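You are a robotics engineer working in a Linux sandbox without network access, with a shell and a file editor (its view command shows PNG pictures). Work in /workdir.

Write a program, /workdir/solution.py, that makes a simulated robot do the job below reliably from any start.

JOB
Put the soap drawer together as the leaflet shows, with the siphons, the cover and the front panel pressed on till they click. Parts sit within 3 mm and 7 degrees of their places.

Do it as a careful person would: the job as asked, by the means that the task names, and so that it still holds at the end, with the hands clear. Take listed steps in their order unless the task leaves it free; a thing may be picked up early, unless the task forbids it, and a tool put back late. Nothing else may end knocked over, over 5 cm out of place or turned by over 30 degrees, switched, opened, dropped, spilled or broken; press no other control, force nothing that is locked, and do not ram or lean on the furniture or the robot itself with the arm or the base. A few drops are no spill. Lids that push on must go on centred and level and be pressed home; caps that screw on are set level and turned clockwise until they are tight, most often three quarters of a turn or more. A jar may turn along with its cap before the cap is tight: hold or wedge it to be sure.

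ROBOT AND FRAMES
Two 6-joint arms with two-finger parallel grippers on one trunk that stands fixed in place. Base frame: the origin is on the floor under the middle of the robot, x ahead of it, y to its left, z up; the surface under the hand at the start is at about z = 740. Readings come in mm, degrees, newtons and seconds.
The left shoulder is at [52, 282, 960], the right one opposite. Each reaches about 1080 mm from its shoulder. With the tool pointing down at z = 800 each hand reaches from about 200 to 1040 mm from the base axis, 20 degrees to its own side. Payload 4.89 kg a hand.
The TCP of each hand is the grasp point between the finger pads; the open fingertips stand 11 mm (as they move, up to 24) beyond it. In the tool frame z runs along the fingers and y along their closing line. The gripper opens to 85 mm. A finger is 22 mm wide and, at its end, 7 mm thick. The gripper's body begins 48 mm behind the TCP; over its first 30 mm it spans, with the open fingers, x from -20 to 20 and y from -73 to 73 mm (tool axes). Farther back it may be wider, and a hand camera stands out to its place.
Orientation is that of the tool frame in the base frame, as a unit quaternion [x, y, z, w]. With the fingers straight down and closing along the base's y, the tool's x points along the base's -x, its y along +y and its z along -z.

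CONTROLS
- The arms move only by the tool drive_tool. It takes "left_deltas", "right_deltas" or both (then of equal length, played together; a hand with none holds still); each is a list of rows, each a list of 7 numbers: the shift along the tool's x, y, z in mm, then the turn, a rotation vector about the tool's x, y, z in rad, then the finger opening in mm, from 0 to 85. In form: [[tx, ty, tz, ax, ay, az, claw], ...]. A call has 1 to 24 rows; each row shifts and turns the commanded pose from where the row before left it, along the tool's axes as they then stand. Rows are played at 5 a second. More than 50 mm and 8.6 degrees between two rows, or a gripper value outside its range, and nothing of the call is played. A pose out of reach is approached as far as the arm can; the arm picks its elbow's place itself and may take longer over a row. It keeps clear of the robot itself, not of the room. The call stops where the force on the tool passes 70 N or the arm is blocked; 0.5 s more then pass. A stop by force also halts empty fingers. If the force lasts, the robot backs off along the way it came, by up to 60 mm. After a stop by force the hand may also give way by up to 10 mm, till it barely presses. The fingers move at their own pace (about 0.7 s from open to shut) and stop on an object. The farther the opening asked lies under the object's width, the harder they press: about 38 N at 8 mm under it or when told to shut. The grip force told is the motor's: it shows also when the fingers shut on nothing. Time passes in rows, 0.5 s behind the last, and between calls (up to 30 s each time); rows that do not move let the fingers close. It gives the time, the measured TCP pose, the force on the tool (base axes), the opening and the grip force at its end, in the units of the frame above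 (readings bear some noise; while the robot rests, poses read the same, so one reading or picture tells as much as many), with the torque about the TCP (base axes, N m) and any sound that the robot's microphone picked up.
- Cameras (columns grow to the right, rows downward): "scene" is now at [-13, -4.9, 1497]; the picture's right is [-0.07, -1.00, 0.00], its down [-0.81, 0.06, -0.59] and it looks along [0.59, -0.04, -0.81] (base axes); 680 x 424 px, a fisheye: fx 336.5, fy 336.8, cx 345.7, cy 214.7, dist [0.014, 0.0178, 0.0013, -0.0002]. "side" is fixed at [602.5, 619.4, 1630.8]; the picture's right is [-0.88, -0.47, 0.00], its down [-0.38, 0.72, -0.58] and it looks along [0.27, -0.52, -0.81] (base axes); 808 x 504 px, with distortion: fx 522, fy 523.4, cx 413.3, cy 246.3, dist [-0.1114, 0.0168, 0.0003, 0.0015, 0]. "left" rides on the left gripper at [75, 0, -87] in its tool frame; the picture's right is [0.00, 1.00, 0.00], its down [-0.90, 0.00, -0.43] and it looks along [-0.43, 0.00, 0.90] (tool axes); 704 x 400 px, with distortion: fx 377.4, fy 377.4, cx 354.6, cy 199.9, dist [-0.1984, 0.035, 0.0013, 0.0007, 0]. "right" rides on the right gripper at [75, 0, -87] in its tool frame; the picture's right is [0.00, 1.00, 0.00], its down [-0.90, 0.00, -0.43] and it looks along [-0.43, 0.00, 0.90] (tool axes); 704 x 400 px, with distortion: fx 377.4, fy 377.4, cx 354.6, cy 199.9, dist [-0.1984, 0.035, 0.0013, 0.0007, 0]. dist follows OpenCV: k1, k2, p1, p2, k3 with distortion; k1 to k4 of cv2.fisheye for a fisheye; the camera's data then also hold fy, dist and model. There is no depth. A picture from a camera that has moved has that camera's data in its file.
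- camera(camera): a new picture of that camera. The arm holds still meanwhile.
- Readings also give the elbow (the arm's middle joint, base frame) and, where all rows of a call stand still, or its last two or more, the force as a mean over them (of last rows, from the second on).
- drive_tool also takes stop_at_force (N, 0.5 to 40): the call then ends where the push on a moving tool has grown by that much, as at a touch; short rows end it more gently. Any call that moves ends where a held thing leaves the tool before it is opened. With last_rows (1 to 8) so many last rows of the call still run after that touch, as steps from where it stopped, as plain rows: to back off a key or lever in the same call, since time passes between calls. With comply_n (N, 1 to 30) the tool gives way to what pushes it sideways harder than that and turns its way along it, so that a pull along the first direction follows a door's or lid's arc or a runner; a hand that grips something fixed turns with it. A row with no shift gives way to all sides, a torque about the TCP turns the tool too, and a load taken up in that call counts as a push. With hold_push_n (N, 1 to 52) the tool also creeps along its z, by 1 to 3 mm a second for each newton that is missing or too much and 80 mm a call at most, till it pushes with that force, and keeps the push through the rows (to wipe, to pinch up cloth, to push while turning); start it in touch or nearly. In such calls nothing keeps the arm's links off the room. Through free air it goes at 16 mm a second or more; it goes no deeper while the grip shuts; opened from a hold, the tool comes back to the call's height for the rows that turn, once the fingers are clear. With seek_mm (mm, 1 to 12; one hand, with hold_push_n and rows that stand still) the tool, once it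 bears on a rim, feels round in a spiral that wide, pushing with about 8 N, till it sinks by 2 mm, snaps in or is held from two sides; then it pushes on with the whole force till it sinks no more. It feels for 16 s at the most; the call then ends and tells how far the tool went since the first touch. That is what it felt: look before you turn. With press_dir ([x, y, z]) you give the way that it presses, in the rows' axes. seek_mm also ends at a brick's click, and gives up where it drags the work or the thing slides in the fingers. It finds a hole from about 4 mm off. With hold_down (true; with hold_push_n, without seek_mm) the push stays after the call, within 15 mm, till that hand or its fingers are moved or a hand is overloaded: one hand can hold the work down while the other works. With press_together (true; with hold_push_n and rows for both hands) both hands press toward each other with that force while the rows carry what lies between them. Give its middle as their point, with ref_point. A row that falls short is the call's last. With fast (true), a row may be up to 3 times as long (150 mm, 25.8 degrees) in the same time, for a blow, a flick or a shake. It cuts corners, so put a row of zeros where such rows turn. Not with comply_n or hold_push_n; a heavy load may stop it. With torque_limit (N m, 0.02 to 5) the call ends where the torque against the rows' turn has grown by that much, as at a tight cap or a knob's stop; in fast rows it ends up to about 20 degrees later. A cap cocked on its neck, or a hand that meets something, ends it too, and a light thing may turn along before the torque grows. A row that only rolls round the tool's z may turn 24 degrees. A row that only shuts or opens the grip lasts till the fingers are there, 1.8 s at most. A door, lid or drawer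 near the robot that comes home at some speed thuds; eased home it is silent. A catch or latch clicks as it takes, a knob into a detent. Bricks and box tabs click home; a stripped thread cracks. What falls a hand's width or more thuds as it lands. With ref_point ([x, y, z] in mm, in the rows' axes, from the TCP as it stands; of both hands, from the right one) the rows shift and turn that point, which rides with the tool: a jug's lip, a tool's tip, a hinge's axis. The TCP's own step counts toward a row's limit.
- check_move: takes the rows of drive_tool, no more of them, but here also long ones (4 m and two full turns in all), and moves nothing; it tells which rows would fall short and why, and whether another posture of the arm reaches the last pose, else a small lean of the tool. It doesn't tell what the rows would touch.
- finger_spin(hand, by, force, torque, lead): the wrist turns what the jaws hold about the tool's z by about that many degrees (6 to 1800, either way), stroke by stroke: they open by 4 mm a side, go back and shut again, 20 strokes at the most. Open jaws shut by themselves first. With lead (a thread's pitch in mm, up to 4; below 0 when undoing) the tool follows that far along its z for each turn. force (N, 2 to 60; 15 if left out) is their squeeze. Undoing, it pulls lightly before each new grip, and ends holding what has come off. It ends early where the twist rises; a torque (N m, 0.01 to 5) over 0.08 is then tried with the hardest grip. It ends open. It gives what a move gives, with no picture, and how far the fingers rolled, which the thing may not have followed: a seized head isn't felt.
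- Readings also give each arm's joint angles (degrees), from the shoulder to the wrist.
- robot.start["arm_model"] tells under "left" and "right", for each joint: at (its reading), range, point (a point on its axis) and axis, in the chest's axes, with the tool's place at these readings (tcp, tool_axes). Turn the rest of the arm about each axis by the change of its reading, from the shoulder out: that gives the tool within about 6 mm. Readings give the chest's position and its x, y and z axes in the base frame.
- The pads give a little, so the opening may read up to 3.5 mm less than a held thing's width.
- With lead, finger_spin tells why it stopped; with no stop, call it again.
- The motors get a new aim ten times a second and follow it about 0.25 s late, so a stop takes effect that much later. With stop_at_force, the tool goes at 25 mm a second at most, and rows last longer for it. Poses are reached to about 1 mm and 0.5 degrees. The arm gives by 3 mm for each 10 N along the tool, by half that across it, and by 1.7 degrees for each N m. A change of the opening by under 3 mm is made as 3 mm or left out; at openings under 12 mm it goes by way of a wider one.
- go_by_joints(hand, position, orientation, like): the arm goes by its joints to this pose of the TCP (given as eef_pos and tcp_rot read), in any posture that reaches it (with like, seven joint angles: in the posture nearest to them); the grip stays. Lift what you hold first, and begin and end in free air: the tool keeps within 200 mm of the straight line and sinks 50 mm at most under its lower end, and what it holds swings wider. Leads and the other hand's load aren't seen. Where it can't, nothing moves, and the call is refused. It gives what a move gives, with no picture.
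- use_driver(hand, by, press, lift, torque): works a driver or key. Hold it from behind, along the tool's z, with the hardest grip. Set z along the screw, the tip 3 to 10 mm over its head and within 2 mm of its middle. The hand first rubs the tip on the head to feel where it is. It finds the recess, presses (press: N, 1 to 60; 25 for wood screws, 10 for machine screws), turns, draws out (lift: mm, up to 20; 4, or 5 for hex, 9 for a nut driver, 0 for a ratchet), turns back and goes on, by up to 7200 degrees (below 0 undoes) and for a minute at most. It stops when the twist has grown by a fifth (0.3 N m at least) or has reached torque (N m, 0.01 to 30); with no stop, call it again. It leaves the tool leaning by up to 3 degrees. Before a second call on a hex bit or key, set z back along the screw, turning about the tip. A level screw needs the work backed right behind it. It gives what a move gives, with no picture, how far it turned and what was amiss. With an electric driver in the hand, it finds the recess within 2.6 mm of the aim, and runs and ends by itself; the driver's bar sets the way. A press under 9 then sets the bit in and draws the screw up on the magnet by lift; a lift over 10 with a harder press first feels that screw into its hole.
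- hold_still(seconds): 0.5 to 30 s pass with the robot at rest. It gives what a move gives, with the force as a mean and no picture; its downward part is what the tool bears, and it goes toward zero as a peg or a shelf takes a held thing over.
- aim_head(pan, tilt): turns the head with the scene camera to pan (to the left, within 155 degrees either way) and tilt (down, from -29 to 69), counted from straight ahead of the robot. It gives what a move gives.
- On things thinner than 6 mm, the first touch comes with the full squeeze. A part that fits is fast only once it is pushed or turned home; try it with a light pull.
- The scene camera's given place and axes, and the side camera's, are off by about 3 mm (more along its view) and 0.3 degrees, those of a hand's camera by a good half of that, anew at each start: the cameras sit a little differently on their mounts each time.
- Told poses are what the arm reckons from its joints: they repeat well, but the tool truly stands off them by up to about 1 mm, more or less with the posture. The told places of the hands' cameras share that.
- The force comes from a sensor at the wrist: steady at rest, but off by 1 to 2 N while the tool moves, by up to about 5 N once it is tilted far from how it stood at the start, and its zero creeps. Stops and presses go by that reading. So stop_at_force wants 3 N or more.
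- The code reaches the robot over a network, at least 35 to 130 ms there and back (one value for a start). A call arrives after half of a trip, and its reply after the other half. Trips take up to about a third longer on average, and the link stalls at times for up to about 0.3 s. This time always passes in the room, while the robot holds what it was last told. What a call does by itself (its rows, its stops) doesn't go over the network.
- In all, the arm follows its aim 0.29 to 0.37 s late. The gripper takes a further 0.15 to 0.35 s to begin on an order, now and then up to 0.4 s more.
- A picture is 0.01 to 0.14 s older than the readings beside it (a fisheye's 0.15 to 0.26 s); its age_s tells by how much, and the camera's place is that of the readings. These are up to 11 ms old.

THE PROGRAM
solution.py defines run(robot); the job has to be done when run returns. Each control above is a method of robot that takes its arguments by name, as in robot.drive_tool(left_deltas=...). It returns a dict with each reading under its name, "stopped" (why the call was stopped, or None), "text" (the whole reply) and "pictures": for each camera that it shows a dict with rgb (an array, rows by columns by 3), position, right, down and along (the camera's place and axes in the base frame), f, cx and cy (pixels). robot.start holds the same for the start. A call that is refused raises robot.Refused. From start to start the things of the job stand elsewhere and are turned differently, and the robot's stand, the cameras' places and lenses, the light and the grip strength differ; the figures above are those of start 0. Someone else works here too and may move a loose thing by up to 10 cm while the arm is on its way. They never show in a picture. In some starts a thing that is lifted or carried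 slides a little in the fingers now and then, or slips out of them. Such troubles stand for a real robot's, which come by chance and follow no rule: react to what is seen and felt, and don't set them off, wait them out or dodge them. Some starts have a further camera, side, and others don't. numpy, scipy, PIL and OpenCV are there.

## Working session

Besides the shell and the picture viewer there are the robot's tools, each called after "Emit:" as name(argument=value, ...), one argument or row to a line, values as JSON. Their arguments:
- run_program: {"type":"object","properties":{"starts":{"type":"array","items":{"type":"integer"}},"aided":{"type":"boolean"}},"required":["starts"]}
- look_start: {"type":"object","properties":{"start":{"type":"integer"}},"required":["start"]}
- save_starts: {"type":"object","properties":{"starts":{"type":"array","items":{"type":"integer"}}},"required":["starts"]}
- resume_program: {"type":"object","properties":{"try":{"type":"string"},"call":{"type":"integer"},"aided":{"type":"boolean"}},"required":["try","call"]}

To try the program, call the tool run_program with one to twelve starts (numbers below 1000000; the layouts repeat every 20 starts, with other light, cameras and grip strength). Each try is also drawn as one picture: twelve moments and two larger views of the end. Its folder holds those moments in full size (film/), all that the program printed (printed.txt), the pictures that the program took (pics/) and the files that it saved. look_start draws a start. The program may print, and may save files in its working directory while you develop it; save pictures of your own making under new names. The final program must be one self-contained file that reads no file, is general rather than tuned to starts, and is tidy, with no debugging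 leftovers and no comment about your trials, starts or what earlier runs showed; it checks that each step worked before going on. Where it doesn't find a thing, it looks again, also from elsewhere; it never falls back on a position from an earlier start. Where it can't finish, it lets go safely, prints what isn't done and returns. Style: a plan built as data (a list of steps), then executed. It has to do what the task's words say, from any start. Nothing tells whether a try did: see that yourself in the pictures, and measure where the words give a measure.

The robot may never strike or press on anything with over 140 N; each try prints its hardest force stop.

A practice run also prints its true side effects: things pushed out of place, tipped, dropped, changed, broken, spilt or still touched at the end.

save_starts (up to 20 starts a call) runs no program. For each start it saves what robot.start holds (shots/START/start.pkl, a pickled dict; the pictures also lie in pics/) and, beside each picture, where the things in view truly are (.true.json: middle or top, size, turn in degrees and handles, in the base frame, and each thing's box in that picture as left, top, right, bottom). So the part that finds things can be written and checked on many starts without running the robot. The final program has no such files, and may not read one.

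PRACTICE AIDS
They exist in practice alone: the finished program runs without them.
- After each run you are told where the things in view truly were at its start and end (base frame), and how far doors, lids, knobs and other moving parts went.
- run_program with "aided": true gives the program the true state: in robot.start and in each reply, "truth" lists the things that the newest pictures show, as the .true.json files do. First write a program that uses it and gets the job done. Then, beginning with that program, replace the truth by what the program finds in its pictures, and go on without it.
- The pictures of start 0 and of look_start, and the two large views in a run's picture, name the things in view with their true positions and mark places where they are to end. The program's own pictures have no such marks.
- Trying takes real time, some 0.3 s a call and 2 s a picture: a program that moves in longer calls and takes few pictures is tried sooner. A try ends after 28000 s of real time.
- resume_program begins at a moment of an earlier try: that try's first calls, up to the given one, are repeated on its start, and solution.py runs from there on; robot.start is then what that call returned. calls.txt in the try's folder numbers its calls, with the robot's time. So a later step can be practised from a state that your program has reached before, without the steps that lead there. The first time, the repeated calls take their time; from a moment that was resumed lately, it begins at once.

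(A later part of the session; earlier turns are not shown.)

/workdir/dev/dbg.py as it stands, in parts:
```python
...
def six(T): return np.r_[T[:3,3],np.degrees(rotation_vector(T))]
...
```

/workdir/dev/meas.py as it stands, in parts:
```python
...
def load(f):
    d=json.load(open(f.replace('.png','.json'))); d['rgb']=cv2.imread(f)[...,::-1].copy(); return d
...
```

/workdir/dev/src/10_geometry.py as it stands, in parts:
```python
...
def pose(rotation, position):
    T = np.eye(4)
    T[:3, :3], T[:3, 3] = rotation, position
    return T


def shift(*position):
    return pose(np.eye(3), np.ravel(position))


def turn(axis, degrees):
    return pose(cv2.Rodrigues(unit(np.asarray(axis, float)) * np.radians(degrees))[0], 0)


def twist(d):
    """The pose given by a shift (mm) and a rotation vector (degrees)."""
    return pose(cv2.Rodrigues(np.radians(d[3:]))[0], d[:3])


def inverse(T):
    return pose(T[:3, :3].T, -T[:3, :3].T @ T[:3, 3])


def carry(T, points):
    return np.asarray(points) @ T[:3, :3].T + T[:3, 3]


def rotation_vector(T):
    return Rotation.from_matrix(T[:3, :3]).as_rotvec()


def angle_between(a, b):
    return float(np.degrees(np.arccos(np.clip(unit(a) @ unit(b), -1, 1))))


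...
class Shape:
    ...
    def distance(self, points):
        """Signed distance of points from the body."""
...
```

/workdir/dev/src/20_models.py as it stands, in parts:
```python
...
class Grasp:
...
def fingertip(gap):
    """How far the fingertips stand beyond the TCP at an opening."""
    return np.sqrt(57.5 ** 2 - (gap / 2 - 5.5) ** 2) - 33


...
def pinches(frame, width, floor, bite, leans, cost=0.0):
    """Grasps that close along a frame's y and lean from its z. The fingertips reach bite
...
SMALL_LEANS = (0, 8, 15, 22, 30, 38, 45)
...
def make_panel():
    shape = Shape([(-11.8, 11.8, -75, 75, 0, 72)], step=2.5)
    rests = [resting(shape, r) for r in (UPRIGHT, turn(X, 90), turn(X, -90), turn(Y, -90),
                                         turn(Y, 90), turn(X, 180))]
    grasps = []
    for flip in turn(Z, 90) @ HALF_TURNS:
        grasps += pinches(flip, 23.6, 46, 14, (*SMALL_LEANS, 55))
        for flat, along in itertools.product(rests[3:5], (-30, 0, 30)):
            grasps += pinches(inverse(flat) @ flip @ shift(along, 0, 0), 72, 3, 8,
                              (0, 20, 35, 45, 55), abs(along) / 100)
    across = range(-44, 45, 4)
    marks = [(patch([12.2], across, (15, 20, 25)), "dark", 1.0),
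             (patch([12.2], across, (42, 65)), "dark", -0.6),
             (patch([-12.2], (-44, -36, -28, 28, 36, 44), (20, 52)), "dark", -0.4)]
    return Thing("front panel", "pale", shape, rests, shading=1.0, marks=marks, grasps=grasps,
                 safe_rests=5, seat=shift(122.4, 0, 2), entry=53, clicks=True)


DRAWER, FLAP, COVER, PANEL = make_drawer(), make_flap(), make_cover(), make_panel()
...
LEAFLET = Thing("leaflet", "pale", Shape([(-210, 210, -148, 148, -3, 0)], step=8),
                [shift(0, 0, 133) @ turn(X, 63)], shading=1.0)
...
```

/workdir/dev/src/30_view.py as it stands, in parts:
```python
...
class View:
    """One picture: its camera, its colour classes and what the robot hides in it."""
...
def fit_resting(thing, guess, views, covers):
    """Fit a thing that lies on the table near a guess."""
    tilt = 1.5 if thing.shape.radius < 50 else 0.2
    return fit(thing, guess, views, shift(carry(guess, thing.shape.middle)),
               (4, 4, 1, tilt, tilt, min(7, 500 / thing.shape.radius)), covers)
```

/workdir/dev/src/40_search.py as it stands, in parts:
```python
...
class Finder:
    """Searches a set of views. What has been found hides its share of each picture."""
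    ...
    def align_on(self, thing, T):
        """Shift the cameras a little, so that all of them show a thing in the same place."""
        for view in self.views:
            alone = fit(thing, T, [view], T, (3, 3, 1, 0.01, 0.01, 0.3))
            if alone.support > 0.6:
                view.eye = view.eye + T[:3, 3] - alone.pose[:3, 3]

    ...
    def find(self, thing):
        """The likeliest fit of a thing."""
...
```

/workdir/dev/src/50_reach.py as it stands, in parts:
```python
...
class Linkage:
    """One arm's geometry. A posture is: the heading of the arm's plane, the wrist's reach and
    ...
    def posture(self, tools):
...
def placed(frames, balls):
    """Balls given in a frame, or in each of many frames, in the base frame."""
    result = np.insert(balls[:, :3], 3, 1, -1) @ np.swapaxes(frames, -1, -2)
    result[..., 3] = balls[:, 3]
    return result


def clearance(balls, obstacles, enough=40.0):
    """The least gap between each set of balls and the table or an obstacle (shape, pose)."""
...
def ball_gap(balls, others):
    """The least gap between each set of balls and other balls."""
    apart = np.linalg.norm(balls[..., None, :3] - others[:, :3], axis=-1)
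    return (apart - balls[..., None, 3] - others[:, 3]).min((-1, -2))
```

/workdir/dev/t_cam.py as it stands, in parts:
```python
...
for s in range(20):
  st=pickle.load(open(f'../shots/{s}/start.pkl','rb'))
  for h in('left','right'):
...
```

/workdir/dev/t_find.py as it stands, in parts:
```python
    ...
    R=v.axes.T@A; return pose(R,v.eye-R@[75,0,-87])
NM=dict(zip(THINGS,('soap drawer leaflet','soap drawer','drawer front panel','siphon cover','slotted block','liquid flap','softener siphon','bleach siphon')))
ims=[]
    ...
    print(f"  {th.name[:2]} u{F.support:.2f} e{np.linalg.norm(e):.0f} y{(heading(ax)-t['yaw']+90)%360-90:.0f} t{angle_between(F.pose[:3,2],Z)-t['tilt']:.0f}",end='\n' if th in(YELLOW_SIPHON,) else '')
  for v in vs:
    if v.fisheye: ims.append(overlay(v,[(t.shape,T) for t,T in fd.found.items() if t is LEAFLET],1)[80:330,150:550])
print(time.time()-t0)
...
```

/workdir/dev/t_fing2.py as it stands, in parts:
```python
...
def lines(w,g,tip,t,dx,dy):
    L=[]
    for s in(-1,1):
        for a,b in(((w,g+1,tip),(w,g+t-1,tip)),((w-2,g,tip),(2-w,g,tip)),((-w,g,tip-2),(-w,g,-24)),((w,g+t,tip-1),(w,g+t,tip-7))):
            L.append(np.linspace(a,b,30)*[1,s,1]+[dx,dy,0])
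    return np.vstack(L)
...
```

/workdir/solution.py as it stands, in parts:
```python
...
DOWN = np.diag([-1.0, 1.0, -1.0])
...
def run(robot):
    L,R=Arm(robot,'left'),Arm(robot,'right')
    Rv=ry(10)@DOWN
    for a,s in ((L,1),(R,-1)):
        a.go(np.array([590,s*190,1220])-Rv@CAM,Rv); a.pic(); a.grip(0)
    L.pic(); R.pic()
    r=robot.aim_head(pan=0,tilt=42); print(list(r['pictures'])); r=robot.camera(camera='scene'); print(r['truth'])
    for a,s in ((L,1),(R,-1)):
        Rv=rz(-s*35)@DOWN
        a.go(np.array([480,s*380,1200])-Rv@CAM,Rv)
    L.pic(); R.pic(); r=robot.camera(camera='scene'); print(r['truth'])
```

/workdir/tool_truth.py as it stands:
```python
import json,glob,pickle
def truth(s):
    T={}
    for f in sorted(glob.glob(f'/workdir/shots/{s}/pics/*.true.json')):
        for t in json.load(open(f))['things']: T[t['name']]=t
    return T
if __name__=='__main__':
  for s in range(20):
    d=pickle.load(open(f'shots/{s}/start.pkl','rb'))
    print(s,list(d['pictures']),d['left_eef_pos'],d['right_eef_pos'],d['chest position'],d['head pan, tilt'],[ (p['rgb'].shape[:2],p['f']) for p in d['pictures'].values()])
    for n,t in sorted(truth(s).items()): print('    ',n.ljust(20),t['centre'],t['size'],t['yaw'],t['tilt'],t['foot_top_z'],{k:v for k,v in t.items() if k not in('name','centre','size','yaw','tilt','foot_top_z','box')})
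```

```bash
cd /workdir/dev && cat > src/60_arms.py <<'E'
# ----------------------------------------------------------------------------
# Driving the robot
# ----------------------------------------------------------------------------

class Mishap(Exception):
    """Something went otherwise than planned."""


class Rig:
    """The robot with its latest readings."""

    def __init__(self, robot):
        self.robot, self.reading = robot, robot.start
        self.table_hues = {}
        self.clicks = 0
        self.arms = [Arm(self, "left"), Arm(self, "right")]

    def call(self, control, **arguments):
        try:
            reply = getattr(self.robot, control)(**arguments)
        except self.robot.Refused as refusal:
            raise Mishap(f"{control} was refused: {refusal}") from refusal
        self.reading = {**self.reading, **reply}
        self.clicks += "click" in reply["text"].lower()
        return reply

    def view(self, camera, offset=0.0):
        """A new picture. The first one of each camera has to show the table as a whole."""
        picture = self.call("camera", camera=camera)["pictures"][camera]
        view = View(picture, offset, np.vstack([arm.balls() for arm in self.arms]),
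                    self.table_hues.get(camera))
        self.table_hues[camera] = view.table_hue
        return view


class Arm:
    def __init__(self, rig, side):
        self.rig, self.side = rig, side
        self.linkage = Linkage(np.add(rig.reading["chest position"],
                                      rig.reading["arm_model"][side]["point"][0]))
        self.aim, self.claw = self.tool, 85.0
        self.camera_offset = None
        self.held = self.in_hand = None

    @property
    def tool(self):
        return pose(Rotation.from_quat(self.read("tcp_rot")).as_matrix(), self.read("eef_pos"))

    @property
    def gap(self):
        return self.read("finger_gap")

    def read(self, name):
        return self.rig.reading[f"{self.side}_{name}"]

    def balls(self):
        return self.linkage.balls(self.linkage.posture(self.tool), self.gap)

    def own_side(self, T):
        """A pose meant for the left arm, mirrored if this is the right one."""
        return self.linkage.mirror @ T @ self.linkage.mirror

    def view(self):
        if self.camera_offset is None:
            self._calibrate()
        return self.rig.view(self.side, self.tool[:3, :3] @ self.camera_offset)

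    def _calibrate(self):
        """Measure how far the camera is off its told place, by the open fingers that it shows."""
        view = View(self.rig.call("camera", camera=self.side)["pictures"][self.side])
        pads = fit(OPEN_PADS, self.tool, [view], self.tool, (2, 2, 3, 0.01, 0.01, 0.01),
                   reaches=(20, 12, 6, 4))
        self.camera_offset = -(inverse(self.tool) @ pads.pose)[:3, 3] * (pads.support > 0.6)

    def move(self, *goals, step=45.0, **options):
        """Go through tool poses in straight lines. Tells whether the last one was reached."""
        marks = [self.aim]
        for goal in goals:
            start = marks[-1]
            leg = inverse(start) @ goal
            d = np.append(leg[:3, 3], np.degrees(rotation_vector(leg)))
            count = int(max(np.linalg.norm(d[:3]) / step, np.linalg.norm(d[3:]) / 8.4)) + 1
            marks += [start @ twist(d * i / count) for i in range(1, count)] + [goal]
        marks.append(marks[-1])
        for first in range(0, len(marks) - 1, 24):
            stretch = marks[first:first + 25]
            if self._play([inverse(a) @ b for a, b in zip(stretch, stretch[1:])], **options):
                self.aim = self.tool
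                return False
            self.aim = stretch[-1]
        self._correct_aim()
        return True

    def _play(self, legs, **options):
        rows = [[*map(float, (*leg[:3, 3], *rotation_vector(leg), self.claw))] for leg in legs]
        return self.rig.call("drive_tool", **{f"{self.side}_deltas": rows}, **options)["stopped"]

    def _correct_aim(self):
        """Readings scatter round the commanded pose, so they correct it a share at a time."""
        off = inverse(self.aim) @ self.tool
        d = np.append(off[:3, 3], np.degrees(rotation_vector(off)))
        self.aim = self.tool if np.abs(d).max() > 2.5 else self.aim @ twist(0.35 * d)

    def go(self, *goals, **options):
        if not self.move(*goals, **options):
            raise Mishap(f"the {self.side} hand was {self.rig.reading['stopped']}")

    def set_fingers(self, opening):
        if self.claw != min(opening, 85.0):
            self.claw = min(opening, 85.0)
            self._play([np.eye(4)] * 2)

    def press(self, force, direction):
        """Push in a direction of the base frame, then ease off."""
        self._play([np.eye(4)] * 6, hold_push_n=force,
                   press_dir=(direction @ self.aim[:3, :3]).tolist())
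        self.aim = self.tool
E
cat > src/70_planner.py <<'E'
# ----------------------------------------------------------------------------
# Choosing hands, grasps and ways
# ----------------------------------------------------------------------------

STANDOFF = shift(0, 0, -50)  # from a grasp back to where the hand stops to look
SPARE = 12.0                 # the fingers open this much wider than the thing
LIFT = 35.0
HOVER = 10.0
REGRASP_COST = 3.0


def as_balls(thing, T):
    points = thing.shape.points
    return np.insert(carry(T, points[::max(1, len(points) // 120)]), 3, 0, 1)


def tilt_of(T):
    """By how many degrees tools lean from pointing down."""
    return np.degrees(np.arccos(np.clip(-T[..., 2, 2], -1, 1)))


def effort(arm, tools, gap, lift, obstacles):
    """The cost of working at each tool pose: infinite out of reach, or where there is no room."""
    stages = np.stack([tools, tools @ STANDOFF, shift(0, 0, lift) @ tools], -3)
    postures = arm.linkage.posture(stages)
    slack = arm.linkage.slack(postures).min(-1)
    tilt, roll = tilt_of(tools), np.degrees(np.abs(tools[..., 2, 1]))
    usable = (slack > 0) & (tilt < 62) & (roll < 32) & (np.ptp(postures[..., 5], axis=-1) < 1)
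    room = np.zeros(usable.shape)
    room[usable] = clearance(arm.linkage.balls(postures[usable], min(gap, 85)), obstacles).min(-1)
    cost = ((tilt / 30) ** 2 + (roll / 12) ** 2 + 2 * np.exp(-np.abs(slack) / 8)
            + 4 * np.exp(-np.abs(room) / 4) + 0.02 * postures[..., 0, 5] ** 2)
    return np.where(room > 1, cost, np.inf)


@dataclass
class Handling:
    """One carry: a grasp, and a place on the table to grasp anew or None for the seat."""
    arm: Arm
    grasp: Grasp
    station: np.ndarray


class Bench:
    """What is known of the table and the things on it, and the plans that follow from it."""

    def __init__(self, arms):
        self.arms = arms
        self.loose = {}
        self.fitted = []
        self.table = None

    def seat(self, part):
        return self.loose[DRAWER] @ part.seat

    def obstacles(self, *but):
        places = dict(self.loose)
        if DRAWER in places and DRAWER not in but:
            places.update({part: self.seat(part) for part in self.fitted})
        return [(thing.shape, T) for thing, T in places.items() if thing not in but]

    def grasp_costs(self, thing, places, lift=LIFT):
        """The cost of holding a thing, by place, twin, arm and grasp."""
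        obstacles = self.obstacles(thing) + [(part.shape, self.seat(part)) for part in self.fitted
                                             if thing is DRAWER]
        tools = (np.array(places)[:, None] @ thing.twins)[:, :, None] @ [g.pose for g in thing.grasps]
        widths = np.array([grasp.width for grasp in thing.grasps])
        costs = np.empty((*tools.shape[:2], len(self.arms), len(widths)))
        for (i, arm), width in itertools.product(enumerate(self.arms), set(widths)):
            costs[:, :, i, widths == width] = effort(arm, tools[:, :, widths == width],
                                                     width + SPARE, lift, obstacles)
        return costs + [grasp.cost for grasp in thing.grasps]

    def seat_costs(self, part):
        """The cost of putting a part in, by arm and grasp: the straighter, the better."""
        tilts = np.array([tilt_of(grasp.pose) for grasp in part.grasps])
        room = clearance(as_balls(part, shift(0, 0, 3) @ self.seat(part)), self.obstacles(part, DRAWER))
        costs = self.grasp_costs(part, [self.seat(part)], part.entry + HOVER)[0].min(0)
        return costs + np.where((tilts < 46) & (room > 1), (tilts / 10) ** 2, np.inf)

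    def free_spots(self, thing, *near):
        """For each point, the nearest bare spot of the table with ample room for a thing."""
        inland = ndimage.distance_transform_edt(np.pad(self.table, 1))[1:-1, 1:-1] * CELL > 110
        spots = GRID[::5, ::5][inland[::5, ::5]]
        room = np.min([shape.distance(carry(inverse(T), spots + 10 * Z))
                       for shape, T in self.obstacles(thing)], axis=0) - thing.shape.radius
        return [spots[np.argmin(np.linalg.norm(spots - point, axis=1) + 20 * np.maximum(70 - room, 0))]
                for point in near]

    def stations(self, thing, point):
        """Poses in which a thing can be set down, near a point or well within reach."""
        spots = self.free_spots(thing, point, (620, 250, TABLE_Z), (620, -250, TABLE_Z),
                                (560, 0, TABLE_Z))
        return np.array([shift(spot) @ turn(Z, yaw) @ rest for spot in spots
                         for rest in thing.rests[:thing.safe_rests] for yaw in range(0, 360, 30)])

    def handling(self, part):
        """The first carry of the cheapest chain of carries that ends in the part's seat."""
        here = self.loose[part]
        take = self.grasp_costs(part, [here])[0]
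        to_go = direct = self.seat_costs(part)
        if (take + direct).min() > direct.min() + REGRASP_COST:
            stations = self.stations(part, here[:3, 3])
            held = self.grasp_costs(part, stations).min(1)
            fare = REGRASP_COST + np.linalg.norm(stations[:, :3, 3] - here[:3, 3], axis=1) / 200
            for _ in range(3):
                by_station = held + ((held + to_go).min((1, 2)) + fare)[:, None, None]
                to_go = np.minimum(direct, by_station.min(0))
        total = take + to_go
        if not np.isfinite(total.min()):
            raise Mishap(f"there is no way to take the {part.name} to its place")
        twin, i, k = np.unravel_index(total.argmin(), total.shape)
        grasp = part.grasps[k]
        station = None if to_go[i, k] == direct[i, k] else stations[by_station[:, i, k].argmin()]
        return Handling(self.arms[i], Grasp(part.twins[twin] @ grasp.pose, grasp.width, total.min()),
                        station)

    def drawer_handling(self, parts):
        """A short pull that brings the seats within reach, or None if they are as it stands."""
        here = self.loose[DRAWER]

        def seats_cost(T):
            trial = Bench(self.arms)
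            trial.loose, trial.fitted = {**self.loose, DRAWER: T}, self.fitted
            return sum(min(trial.seat_costs(part).min(), 100) for part in parts)

        best, best_cost = None, seats_cost(here) - 2 * REGRASP_COST
        if best_cost < 2 * len(parts):
            return None
        take = self.grasp_costs(DRAWER, [here])[0, 0]
        for way, length, yaw in itertools.product(range(90, 271, 30), (25, 42), (0, -12, 12, -22, 22)):
            T = shift(length * turn(Z, way)[:3, 0]) @ here @ turn(Z, yaw)
            if clearance(as_balls(DRAWER, T @ shift(0, 0, 9)), self.obstacles(DRAWER)) < 8:
                continue
            carry_costs = take + self.grasp_costs(DRAWER, [T])[0, 0]
            cost = seats_cost(T) + carry_costs.min() / 2 + length / 40 + abs(yaw) / 15
            if cost < best_cost:
                i, k = np.unravel_index(carry_costs.argmin(), take.shape)
                best, best_cost = Handling(self.arms[i], DRAWER.grasps[k], T), cost
        return best

    def best_twin(self, arm, place, lift):
        """Of the poses that look the same at a place, the handiest for what an arm holds."""
        places = place @ arm.held.twins
        costs = effort(arm, places @ inverse(arm.in_hand), arm.gap + SPARE / 2, lift, self.obstacles())
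        if not np.isfinite(costs.min()):
            raise Mishap(f"the {arm.held.name} does not sit in the fingers so that it can be placed")
        return places[costs.argmin()]

    def route(self, arm, goal):
        """Tool poses that lead to a goal, clear of the things and of the other arm."""
        linkage, obstacles = arm.linkage, self.obstacles()
        others = np.vstack([other.balls() for other in self.arms if other is not arm])
        ends = linkage.posture(np.array([arm.aim, goal]))
        heights = np.array([arm.aim[2, 3], goal[2, 3]])
        for rise, pull in ((None, 1), (0, 1), (50, 1), (50, 0.85), (120, 1), (120, 0.8), (200, 0.7)):
            raised = ends.copy()
            if rise is not None:
                raised[:, 2] += np.maximum(min(heights.max(), TABLE_Z + 250) + rise - heights, 0)
                limit = np.maximum(np.hypot(*ends.T[1:3]), 780) * pull
                raised[:, 1] = np.minimum(raised[:, 1],
                                          np.sqrt(np.maximum(limit ** 2 - raised[:, 2] ** 2, 300 ** 2)))
            corners = [ends[0], *raised, ends[1]]
            postures = [ends[0]]
            for a, b in zip(corners, corners[1:]):
                change = np.abs(b - a) * (900, 1, 1, 320, 320, 270)
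                postures += list(np.linspace(a, b, int(np.ceil(np.linalg.norm(change) / 16)) + 1)[1:])
            postures = np.array(postures)
            tools, balls = linkage.tool(postures), linkage.balls(postures, arm.gap)
            if arm.held:
                balls = np.hstack([balls, placed(tools, as_balls(arm.held, arm.in_hand))])
            room = np.minimum(clearance(balls, obstacles), ball_gap(balls, others) / 2)
            steps = np.arange(len(room))
            wanted = np.minimum(np.minimum(room[0] + steps, room[-1] + steps[::-1]) - 3, 18)
            if np.all(room >= wanted) and room[-1] > 0:
                return [*tools[2:-1:2], goal]
        raise Mishap(f"the {arm.side} arm has no free way")
E
cat > src/80_job.py <<'E'
# ----------------------------------------------------------------------------
# The steps
# ----------------------------------------------------------------------------

PARKED = shift(500, 400, 1110) @ turn(Z, -35) @ DOWN
OUTLOOKS = (shift(640, 170, 1120) @ turn(Y, 10) @ DOWN,
            shift(700, 290, 1120) @ turn(Z, -10) @ turn(Y, 4) @ DOWN)
TOUCH_N = 6.0
PRESSES_N = (20.0, 36.0, 52.0)
NUDGES = ((0, 0), (0, 0), (0.8, 0.8), (-0.8, -0.8), (0.8, -0.8), (-0.8, 0.8),
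          (2, 0), (-2, 0), (0, 2), (0, -2))
ATTEMPTS = 6
SEEN = 0.55  # a fit with less support than this has not found its thing


def offset_between(thing, a, b):
    """How far a thing's middle is off (mm) and by how much it is turned (degrees)."""
    turns = Rotation.from_matrix((inverse(a) @ b @ thing.twins)[:, :3, :3]).magnitude()
    turned = angle_between(a[:3, 2], b[:3, 2]) if thing.twins is ALL_ROUND else np.degrees(turns.min())
    return np.linalg.norm(carry(a, thing.shape.middle) - carry(b, thing.shape.middle)), turned


class Job:
    def __init__(self, robot):
        self.rig = Rig(robot)
        self.bench = Bench(self.rig.arms)
        self.last_view = None

    # Getting about

    def travel(self, arm, goal):
        if np.abs(goal - arm.aim).max() > 0.02:
            arm.go(*self.bench.route(arm, goal))

    def park(self, *but):
        for arm in self.rig.arms:
            parked = arm.own_side(PARKED)
            if arm not in but and np.linalg.norm((parked - arm.aim)[:3, 3]) > 5:
                self.travel(arm, parked)

    # Looking

    def survey(self):
        """Find everything that is loose, in new pictures from the head and from both hands."""
        self.park()
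        self.rig.call("aim_head", pan=0, tilt=42)
        views = [self.rig.view("scene")]
        for arm in self.rig.arms:
            arm.set_fingers(85)
            for outlook in OUTLOOKS:
                self.travel(arm, arm.own_side(outlook))
                views.append(arm.view())
            self.park()
        finder = Finder(views)
        for thing in THINGS:
            if thing not in self.bench.fitted:
                result = finder.find(thing)
                if result.support > SEEN:
                    finder.found[thing] = result.pose
            if thing is DRAWER and DRAWER in finder.found:
                finder.align_on(DRAWER, result.pose)
                finder.found.update({part: result.pose @ part.seat for part in self.bench.fitted})
        self.bench.table = finder.table
        self.bench.loose = {thing: T for thing, T in finder.found.items()
                            if thing not in self.bench.fitted}

    def locate(self, thing, view, covers=()):
        """Measure a loose thing again; tells how far it is from where it was thought to be."""
        before = self.bench.loose[thing]
        covers = [*covers, *self.bench.obstacles(thing),
                  *((part.shape, self.bench.seat(part)) for part in self.bench.fitted)]
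        result = fit_resting(thing, before, [view], covers)
        if result.support < SEEN:
            raise Mishap(f"the {thing.name} is not where it was")
        self.bench.loose[thing] = result.pose
        return offset_between(thing, before, result.pose)[0]

    def locate_in_hand(self, arm, view):
        thing, tool = arm.held, arm.tool
        pads = tool @ shift(0, 0, fingertip(arm.gap) - 7)
        for doubt, reaches in (((1.5, 0.5, 1.5, 0.4, 2, 0.5), (14, 6, 4, 4)),
                               ((4, 0.5, 5, 0.4, 10, 0.5), (40, 20, 10, 4, 4))):
            result = fit(thing, tool @ arm.in_hand, [view], pads, doubt, reaches=reaches)
            if result.support > 0.7:
                break
        if arm.gap < 1 or result.support < SEEN:
            raise Mishap(f"the {thing.name} has slipped")
        arm.in_hand = inverse(tool) @ result.pose

    # Handling

    def grip(self, thing, handling):
        arm, grasp, loose = handling.arm, handling.grasp, self.bench.loose
        self.park(arm)
        arm.set_fingers(grasp.width + SPARE)
        self.travel(arm, loose[thing] @ grasp.pose @ STANDOFF)
        self.locate(thing, arm.view())
        goal = loose[thing] @ grasp.pose
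        arm.go(goal @ STANDOFF @ shift(0, 0, 15))
        arm.go(goal, stop_at_force=TOUCH_N, step=5)
        if self.locate(thing, arm.view()) > 4:
            raise Mishap(f"the {thing.name} has moved")
        arm.set_fingers(0)
        if not grasp.width - 3.5 < arm.gap < grasp.width + 2:
            arm.set_fingers(grasp.width + SPARE)
            raise Mishap(f"the fingers did not close on the {thing.name}")
        del loose[thing]
        arm.held, arm.in_hand = thing, inverse(grasp.pose)

    def pick(self, part, handling):
        arm = handling.arm
        self.grip(part, handling)
        arm.go(shift(0, 0, LIFT) @ arm.aim, step=10)
        self.locate_in_hand(arm, arm.view())

    def let_go(self, arm, place):
        self.bench.loose[arm.held] = place
        arm.held = None
        arm.set_fingers(arm.gap + SPARE)
        arm.go(arm.aim @ STANDOFF, step=12)

    def put_down(self, arm, station):
        place = self.bench.best_twin(arm, station, LIFT)
        self.travel(arm, shift(0, 0, LIFT) @ place @ inverse(arm.in_hand))
        self.locate_in_hand(arm, arm.view())
        goal = place @ inverse(arm.in_hand)
        arm.go(shift(0, 0, LIFT - 5) @ goal)
        arm.go(shift(0, 0, 5) @ goal, stop_at_force=TOUCH_N, step=5)
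        arm.move(shift(0, 0, -4) @ goal, stop_at_force=3, step=0.8)
        self.let_go(arm, place)

    def line_up(self, arm, twin):
        """The tool pose that seats the held part, from one picture of both part and drawer."""
        part = arm.held
        for _ in range(3):
            view = arm.view()
            self.locate_in_hand(arm, view)
            self.locate(DRAWER, view, [(part.shape, arm.tool @ arm.in_hand)])
            goal = self.bench.seat(part) @ twin @ inverse(arm.in_hand)
            hover = shift(0, 0, part.entry + HOVER) @ goal
            if np.linalg.norm((hover - arm.tool)[:3, 3]) < 3:
                break
            arm.go(hover, step=10)
        return goal

    def insert(self, arm):
        part = arm.held
        place = self.bench.best_twin(arm, self.bench.seat(part), part.entry + HOVER)
        twin, above = inverse(self.bench.seat(part)) @ place, shift(0, 0, part.entry + HOVER)
        self.travel(arm, above @ place @ inverse(arm.in_hand))
        for nudge in NUDGES:
            goal = shift(place[:3, :2] @ nudge) @ self.line_up(arm, twin)
            arm.go(shift(0, 0, -4) @ above @ goal)
            clicks = self.rig.clicks
            arm.move(shift(0, 0, -6) @ goal, stop_at_force=TOUCH_N, step=3)
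            if arm.tool[2, 3] - goal[2, 3] < min(8, 0.7 * part.entry):
                break
            arm.go(shift(0, 0, (above @ goal - arm.aim)[2, 3]) @ arm.aim, step=8)
        else:
            raise Mishap(f"the {part.name} does not go in")
        for force in PRESSES_N:
            if part.clicks and self.rig.clicks == clicks:
                arm.press(force, -Z)
        self.let_go(arm, self.bench.seat(part))
        view = arm.view()
        self.locate(DRAWER, view)
        self.locate(part, view)
        del self.bench.loose[part]
        self.bench.fitted.append(part)

    # Steps of the plan

    def bring_in_reach(self, *parts):
        handling = self.bench.drawer_handling(parts)
        if handling:
            arm = handling.arm
            self.grip(DRAWER, handling)
            arm.go(handling.station @ handling.grasp.pose, step=5)
            self.let_go(arm, handling.station)
            self.locate(DRAWER, arm.view())

    def assemble(self, part):
        for _ in range(5):
            for thing in (DRAWER, part):
                if thing not in self.bench.loose:
                    raise Mishap(f"the {thing.name} is nowhere to be seen")
            handling = self.bench.handling(part)
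            self.pick(part, handling)
            if handling.station is None:
                return self.insert(handling.arm)
            self.put_down(handling.arm, handling.station)
            self.locate(part, handling.arm.view())
        raise Mishap(f"no grasp of the {part.name} leads to its place")

    def recover(self):
        for arm in self.rig.arms:
            if arm.held and arm.gap < 1:
                arm.held = None
            if arm.tool[2, 3] < TABLE_Z + 150:
                arm.move(shift(0, 0, 50) @ arm.aim if arm.held else arm.aim @ STANDOFF, step=10)
            if arm.held:
                raise SystemExit
        self.survey()


PARTS = (FLAP, BLUE_SIPHON, YELLOW_SIPHON, COVER, PANEL)
PLAN = [
    ("look the table over", Job.survey, ()),
    ("have the drawer within reach", Job.bring_in_reach, PARTS),
    ("slide the flap down between its ribs", Job.assemble, (FLAP,)),
    ("press the blue siphon onto its post", Job.assemble, (BLUE_SIPHON,)),
    ("press the yellow siphon onto its post", Job.assemble, (YELLOW_SIPHON,)),
    ("press the cover on over the siphons", Job.assemble, (COVER,)),
    ("press the front panel down its rail", Job.assemble, (PANEL,)),
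    ("take the hands away", Job.park, ()),
]


def run(robot):
    job = Job(robot)
    for number, (title, action, arguments) in enumerate(PLAN):
        for attempt in range(ATTEMPTS):
            try:
                if attempt:
                    job.recover()
                action(job, *arguments)
                break
            except Mishap as mishap:
                print(f"{title}: {mishap}")
        else:
            print("Not done:", "; ".join(step[0] for step in PLAN[number:]))
            return
    print("The soap drawer is put together.")
E
cat > devlog.py <<'E'


# ---- development logging (not part of the final program) ----
import time as _time, pickle as _pickle
_LOG = open('log.txt', 'w'); _REC = []
np.set_printoptions(precision=1, suppress=True, linewidth=250)
def _log(*a): print(*a, file=_LOG, flush=True)
def _six(T): return np.r_[T[:3, 3], np.degrees(rotation_vector(T))]
_S = dict(n=0, job=None, last=None)
def _wrap(cls, name, after=None, before=None):
    f = getattr(cls, name)
    def g(self, *a, **k):
        if before: before(self, *a, **k)
        r = f(self, *a, **k)
        if after: after(self, r, *a, **k)
        return r
    setattr(cls, name, g)
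def _call(self, r, control, **k):
    _S['n'] += 1
    if control != 'drive_tool': return
    h = 'left' if 'left_deltas' in k else 'right'
    extra = [l for l in r['text'].split('\n') if not l.startswith(('left_', 'right_', 'time_s', 'chest', 'head pan', 'stopped'))]
    o = {a: b for a, b in k.items() if 'deltas' not in a and a != 'press_dir'}
    _log(f"  #{_S['n']} t{r['time_s']} {h[0]} rows{len(k[h + '_deltas'])}", *o.items(), r[h + '_eef_pos'], 'F', r[h + '_force'], 'gap', r[h + '_finger_gap'], (r['stopped'] or '')[:110], *[e[:200] for e in extra])
_wrap(Rig, 'call', _call)
def _view(self, v, camera, offset=0.0): v.tag = (_S['n'], camera); v.balls = np.vstack([a.balls() for a in self.arms])
_wrap(Rig, 'view', _view)
_fit0 = fit
def fit(thing, guess, views, frame, doubt, covers=(), reaches=(14, 6, 4, 4)):
    r = _fit0(thing, guess, views, frame, doubt, covers, reaches)
    if len(views) == 1:
        v = views[0]
        _log(f"    fit#{_S['n']} {thing.name} u{r.support:.2f} d", _six(inverse(frame) @ r.pose @ inverse(guess) @ frame), 'at', carry(r.pose, thing.shape.middle))
        if hasattr(v, 'tag'):
            nm = {id(t.shape): t.name for t in THINGS}
            _REC.append(dict(tag=v.tag, eye=v.eye, balls=v.balls, hue=v.table_hue, thing=thing.name, guess=guess, frame=frame, doubt=doubt, covers=[(nm.get(id(s)), T) for s, T in covers], reaches=reaches, pose=r.pose, support=r.support))
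    return r
_wrap(Finder, 'find', lambda s, r, t, *a: _log('  find', t.name, f'u{r.support:.2f}', carry(r.pose, t.shape.middle), 'tilt %.0f' % angle_between(r.pose[:3, 2], Z)))
def _h(s, r, p):
    _log('HANDLING', getattr(p, 'name', 'drawer'), r and (r.arm.side, r.grasp.width, 'lean %.0f' % tilt_of(r.grasp.pose), 'cost %.1f' % r.grasp.cost, r.station is not None and _six(r.station)))
_wrap(Bench, 'handling', _h); _wrap(Bench, 'drawer_handling', _h)
def _lu(s, r, arm, *a): _S['last'] = r; _log('  line_up goal', r[:3, 3], 'tool', arm.tool[:3, 3], 'aim', arm.aim[:3, 3])
_wrap(Job, 'line_up', _lu)
_wrap(Job, 'let_go', before=lambda s, arm, place: _log('  let_go', arm.held.name, 'in drawer', _six(inverse(s.bench.loose[DRAWER]) @ arm.tool @ arm.in_hand) if DRAWER in s.bench.loose else ''))
_wrap(Mishap, '__init__', before=lambda s, *a: _log('MISHAP', *a))
_run0 = run
def run(robot):
    t0 = _time.process_time()
    try: _run0(robot)
    finally:
        _pickle.dump(_REC, open('fits.pkl', 'wb')); _log('cpu', _time.process_time() - t0)
E
cat > build.py <<'E'
import glob,sys,os
os.chdir('/workdir/dev')
s='\n\n\n'.join(open(f).read().strip('\n') for f in sorted(glob.glob('src/*.py')))+'\n'
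if 'final' not in sys.argv: s+=open('devlog.py').read()
for a in sys.argv[1:]:
    if a.endswith('.py'): s+=open(a).read()
compile(s,'solution.py','exec'); open('../solution.py','w').write(s); print(len(s.split('\n')),'lines')
E
cat > t_plan.py <<'E'
import glob,time,sys
for f in sorted(glob.glob('src/*.py'))+['dbg.py']: exec(open(f).read())
from tool_truth import truth
from types import SimpleNamespace as NS
def world(s):
    tr=truth(s); W={}
    def put(th,n,rest,dy=0):
        t=tr[n]; W[th]=shift(*t['centre'][:2],740)@turn(Z,t['yaw']+dy)@th.rests[rest]
    put(DRAWER,'soap drawer',0); W[DRAWER]=W[DRAWER]@shift(-4,0,0); put(FLAP,'liquid flap',1); put(BLOCK,'liquid flap',0); put(COVER,'siphon cover',0)
    put(BLUE_SIPHON,'softener siphon',int(tr['softener siphon']['tilt']>45),180); put(YELLOW_SIPHON,'bleach siphon',int(tr['bleach siphon']['tilt']>45),180)
    ly=tr['drawer front panel']['tilt']>45; put(PANEL,'drawer front panel',3*ly,180*ly)
    W[LEAFLET]=shift(W[DRAWER][0,3]+215,W[DRAWER][1,3]+10,740)@turn(Z,-90)@LEAFLET.rests[0]
    return W
if __name__=='__main__':
 for s in map(int,sys.argv[1:]):
  rig=Rig(NS(start=pickle.load(open(f'../shots/{s}/start.pkl','rb')))); b=Bench(rig.arms); b.loose=world(s); b.table=np.ones(GRID.shape[:2]); t0=time.time()
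  print(s,np.array([b.seat_costs(p).min() for p in PARTS]).round(1),end=' ')
  h=b.drawer_handling(PARTS)
  if h: print('DR',six(inverse(b.loose[DRAWER])@h.station)[[0,1,5]].round(),end=' '); b.loose[DRAWER]=h.station
  for p in PARTS:
    print('|',end='')
    try:
      for i in range(5):
        h=b.handling(p); print(f'{h.arm.side[0]}{h.grasp.width:.0f}/{tilt_of(h.grasp.pose):.0f}/{tilt_of(b.loose[p]@h.grasp.pose):.0f}:{h.grasp.cost:.0f}',end=' ')
        if h.station is None: break
        b.loose[p]=h.station
    except Mishap as e: print('FAIL',end='')
    del b.loose[p]; b.fitted.append(p)
  print(' %.0fs'%(time.time()-t0))
E
python3 build.py; export OMP_NUM_THREADS=1 OPENBLAS_NUM_THREADS=1; python3 t_plan.py $(seq 0 9) > /tmp/a.txt & python3 t_plan.py $(seq 10 19) > /tmp/b.txt; wait; cat /tmp/a.txt /tmp/b.txt
```

```text
1291 lines
0 [0.2 1.7 1.7 0.1 inf] |FAIL|l14/60/18:11 l14/0/0:2 |l14/60/15:11 l14/0/0:2 |r14/8/8:2 |FAIL 29s
1 [0.2 1.7 1.7 0.1 inf] |l12/0/0:0 |l14/52/26:10 l14/0/0:2 |l14/76/1:12 l14/38/37:9 l14/0/0:2 |r14/0/0:1 |FAIL 40s
2 [0.2 1.8 1.8 0.1 inf] |l12/0/0:1 |l14/45/33:9 r14/0/0:2 |r14/38/37:9 r14/0/0:2 |r14/0/0:1 |FAIL 26s
3 [0.2 1.7 1.7 0.1 inf] |FAIL|l14/52/26:11 l14/0/0:2 |r14/38/37:10 l14/0/0:2 |r14/8/8:4 |FAIL 36s
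4 [0.2 1.7 1.7 0.1 inf] |FAIL|l14/38/40:9 l14/0/0:2 |l14/38/37:9 l14/0/0:2 |FAIL|FAIL 35s
5 [0.2 1.7 1.7 0.1 inf] |l12/0/0:0 |l14/38/40:9 l14/0/0:2 |l14/0/0:2 |l14/0/0:1 |FAIL 31s
6 [0.2 1.7 1.7 0.1 inf] |l12/0/0:0 |r14/38/40:9 r14/0/0:2 |l14/0/0:2 |r14/0/0:1 |FAIL 37s
7 [0.2 1.7 1.7 0.1 inf] |l12/0/0:0 |r14/0/0:2 |l14/38/37:9 l14/0/0:2 |r14/8/8:2 |FAIL 29s
8 [0.2 1.7 2.2 0.2 inf] |r12/0/0:0 |l14/0/0:2 |l14/38/37:10 l14/8/8:3 |r14/0/0:1 |FAIL 29s
9 [0.2 1.7 1.7 0.1 inf] |r12/0/0:0 |r14/0/0:2 |l14/38/37:9 r14/0/0:2 |r30/22/22:10 r14/0/0:1 |FAIL 38s
10 [0.2 1.8 1.7 0.1 inf] |l12/0/0:0 |l14/45/33:9 l14/0/0:2 |l14/38/37:9 l14/0/0:2 |r14/0/0:1 |FAIL 30s
11 [0.2 1.7 1.7 0.1 inf] |l12/0/0:0 |r14/45/33:9 r14/0/0:2 |l14/8/8:4 |r14/8/8:2 |FAIL 26s
12 [0.2 1.7 1.7 0.1 inf] |l12/0/0:0 |l14/45/33:9 r14/0/0:2 |r14/38/37:9 l14/0/0:2 |r14/0/0:1 |FAIL 37s
13 [0.2 1.7 1.7 0.1 inf] |l12/0/0:0 |l14/45/33:9 l14/0/0:2 |l14/38/37:9 l14/0/0:2 |r14/0/0:1 |FAIL 33s
14 [0.2 1.7 1.7 0.1 inf] |l12/0/0:0 |l14/45/33:9 l14/0/0:2 |l14/60/15:10 l14/0/0:2 |r14/0/0:1 |FAIL 30s
15 [0.2 1.7 1.7 0.1 inf] |l12/8/8:1 |l14/45/33:9 r14/0/0:2 |r14/0/0:2 |FAIL|FAIL 26s
16 [0.2 1.7 1.7 0.1 inf] |l12/8/8:4 |l14/0/0:2 |l14/0/0:2 |r14/0/0:1 |FAIL 27s
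17 [0.2 2.  2.7 0.8 inf] |l12/0/0:0 |l14/45/33:9 l14/0/0:2 |l14/45/30:10 l14/8/8:3 |r14/8/8:3 |FAIL 30s
18 [0.2 1.7 1.7 0.1 inf] |FAIL|l14/0/0:2 |l14/0/0:2 |r14/0/0:1 |FAIL 29s
19 [0.2 1.7 1.7 0.1 inf] |l12/0/0:0 |l14/0/0:2 |l14/45/30:9 l14/0/0:2 |l14/0/0:1 |FAIL 29s
```

```bash
cd /workdir/dev && python3 - <<'E'
p='src/20_models.py'; s=open(p).read()
s=s.replace("        grasps += pinches(flip, 23.6, 46, 14, (*SMALL_LEANS, 55))\n","        grasps += pinches(flip, 23.6, 56, 11, SMALL_LEANS[:5])\n        grasps += pinches(flip, 23.6, 40, 16, (0, 20, 35, 45, 55))\n")
open(p,'w').write(s)
p='t_find.py'; s=open(p).read()
s=s.replace("  for v in vs:\n","  pickle.dump(({t.name:T for t,T in fd.found.items()},fd.table),open(f'/workdir/dev/world{s%20}.pkl','wb'))\n  for v in vs:\n")
open(p,'w').write(s)
p='t_plan.py'; s=open(p).read()
s=s.replace("    W[LEAFLET]=shift(W[DRAWER][0,3]+215,W[DRAWER][1,3]+10,740)@turn(Z,-90)@LEAFLET.rests[0]","    W[LEAFLET]=pickle.load(open(f'world{s}.pkl','rb'))[0]['leaflet']").replace("np.ones(GRID.shape[:2])","pickle.load(open(f'world{s}.pkl','rb'))[1]")
open(p,'w').write(s)
E
export OMP_NUM_THREADS=1 OPENBLAS_NUM_THREADS=1; (python3 t_find.py $(seq 20 29) >/dev/null;  python3 t_plan.py $(seq 0 9)) > /tmp/a.txt & (python3 t_find.py $(seq 30 39) >/dev/null; python3 t_plan.py $(seq 10 19)) > /tmp/b.txt; wait; cat /tmp/a.txt /tmp/b.txt; python3 build.py
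```

```text
0 [0.2 1.7 1.7 0.1 1.7] |l12/8/8:3 |l14/60/18:11 l14/0/0:2 |l14/60/15:11 l14/0/0:2 |r14/8/8:2 |r72/90/45:20 r24/45/45:11 r24/8/8:3  18s
1 [0.2 1.7 1.7 0.1 1.7] |l12/0/0:0 |l14/52/26:10 l14/0/0:2 |l14/76/1:12 l14/38/37:9 l14/0/0:2 |r14/0/0:1 |r24/8/8:3  21s
2 [0.2 1.8 1.8 0.1 1.7] |l12/0/0:1 |l14/45/33:9 r14/0/0:2 |r14/38/37:9 r14/0/0:2 |r14/0/0:1 |r24/8/8:3  15s
3 [0.2 1.7 1.7 0.1 1.7] |l12/0/0:0 |r14/52/26:10 r14/0/0:2 |r14/38/37:9 l14/0/0:2 |r14/0/0:1 |l24/8/8:3  14s
4 [0.2 1.7 1.7 0.1 1.7] |l12/8/8:1 |l14/38/40:9 l14/0/0:2 |l14/38/37:9 l14/0/0:2 |r14/0/0:1 |r24/8/8:3  14s
5 [0.2 1.7 1.7 0.1 1.7] |l12/0/0:0 |l14/38/40:9 l14/0/0:2 |l14/0/0:2 |l14/0/0:1 |l24/8/8:3  8s
6 [0.2 1.7 1.7 0.1 1.7] |l12/0/0:0 |r14/38/40:9 r14/0/0:2 |l14/0/0:2 |r14/0/0:1 |l24/8/8:3  8s
7 [0.2 1.7 1.7 0.1 1.7] |l12/0/0:0 |r14/0/0:2 |l14/38/37:9 l14/0/0:2 |r14/0/0:1 |r24/8/8:3  8s
8 [ 0.2  1.7  2.2  0.2 11.8] DR [-39. -16.   0.] |l12/0/0:0 |l14/0/0:2 |l14/38/37:9 l14/0/0:2 |r14/0/0:1 |r72/90/45:20 r24/45/45:11 r24/8/8:3  34s
9 [0.2 1.7 1.7 0.1 1.7] |r12/0/0:0 |r14/0/0:2 |l14/38/37:9 r14/0/0:2 |r14/0/0:1 |r24/8/8:3  9s
10 [0.2 1.8 1.7 0.1 1.7] |l12/0/0:0 |l14/45/33:9 l14/0/0:2 |l14/38/37:9 l14/0/0:2 |r14/0/0:1 |l72/90/45:20 r24/45/45:11 l24/8/8:3  19s
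11 [0.2 1.7 1.7 0.1 1.7] |l12/0/0:0 |r14/45/33:9 r14/0/0:2 |l14/8/8:4 |r14/8/8:2 |r24/8/8:3  8s
12 [0.2 1.7 1.7 0.1 1.7] |l12/0/0:0 |l14/45/33:9 r14/0/0:2 |r14/38/37:9 l14/0/0:2 |r14/0/0:1 |r24/8/8:3  14s
13 [0.2 1.7 1.7 0.1 1.7] |l12/0/0:0 |l14/45/33:9 l14/0/0:2 |l14/38/37:9 l14/0/0:2 |r14/0/0:1 |l24/8/8:3  15s
14 [0.2 1.7 1.7 0.1 1.9] |l12/0/0:0 |l14/45/33:9 l14/0/0:2 |l14/60/15:10 l14/0/0:2 |r14/0/0:1 |r72/90/45:21 r24/45/45:13 l24/8/8:5  20s
15 [0.2 1.7 1.7 0.1 1.9] |l12/8/8:1 |l14/45/33:9 r14/0/0:2 |r14/0/0:2 |r14/8/8:2 |r24/8/8:3  9s
16 [0.2 1.7 1.7 0.1 1.7] |l12/0/0:0 |l14/0/0:2 |l14/0/0:2 |r14/0/0:1 |r72/90/45:20 l24/45/45:11 r24/8/8:3  7s
17 [0.2 2.  2.7 0.8 1.9] |l12/0/0:0 |l14/45/33:9 l14/0/0:2 |l14/45/30:10 l14/8/8:3 |r14/8/8:3 |l72/90/45:20 r24/45/45:11 r24/8/8:3  19s
18 [0.2 1.7 1.7 0.1 1.7] |l12/0/0:0 |l14/0/0:2 |l14/0/0:2 |r14/0/0:1 |r72/90/45:20 r24/45/45:11 l24/8/8:3  7s
19 [0.2 1.7 1.7 0.1 1.7] |l12/0/0:0 |l14/0/0:2 |l14/45/30:9 l14/0/0:2 |l14/0/0:1 |l72/90/45:20 r24/45/45:11 l24/8/8:3  14s
1292 lines
```

Emit:
run_program(
  starts=[5],
)

```text
start 5: the program ran to its end; ended at 240 s after 119 calls; force stops 0; side effects: sd front is still touched; picture: runs/006_start5/film.png
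truly, at the start (base frame, mm): soap drawer middle [675.0, 88.0, 767.0], turned 10.0 degrees; liquid flap middle [805.0, 245.0, 771.0], turned -72.0 degrees; softener siphon middle [637.0, 253.0, 755.0], turned 162.0 degrees; bleach siphon middle [563.0, 299.0, 763.0], turned -85.0 degrees; siphon cover middle [689.0, -140.0, 751.0], turned -149.0 degrees; drawer front panel middle [570.0, -92.0, 776.0], turned -168.0 degrees; slotted block middle [805.0, 245.0, 749.0], turned -72.0 degrees
truly, at the end (base frame, mm): soap drawer middle [677.0, 90.0, 767.0], turned 9.0 degrees; liquid flap middle [648.0, 58.0, 769.0], turned -171.0 degrees; softener siphon middle [688.0, 120.0, 770.0], turned -4.0 degrees; bleach siphon middle [746.0, 129.0, 770.0], turned -25.0 degrees; siphon cover middle [717.0, 125.0, 801.0], turned 9.0 degrees; drawer front panel middle [571.0, -93.0, 862.0], turned -168.0 degrees; slotted block middle [806.0, 244.0, 749.0], turned -73.0 degrees
press the front panel down its rail: the front panel does not sit in the fingers so that it can be placed
```

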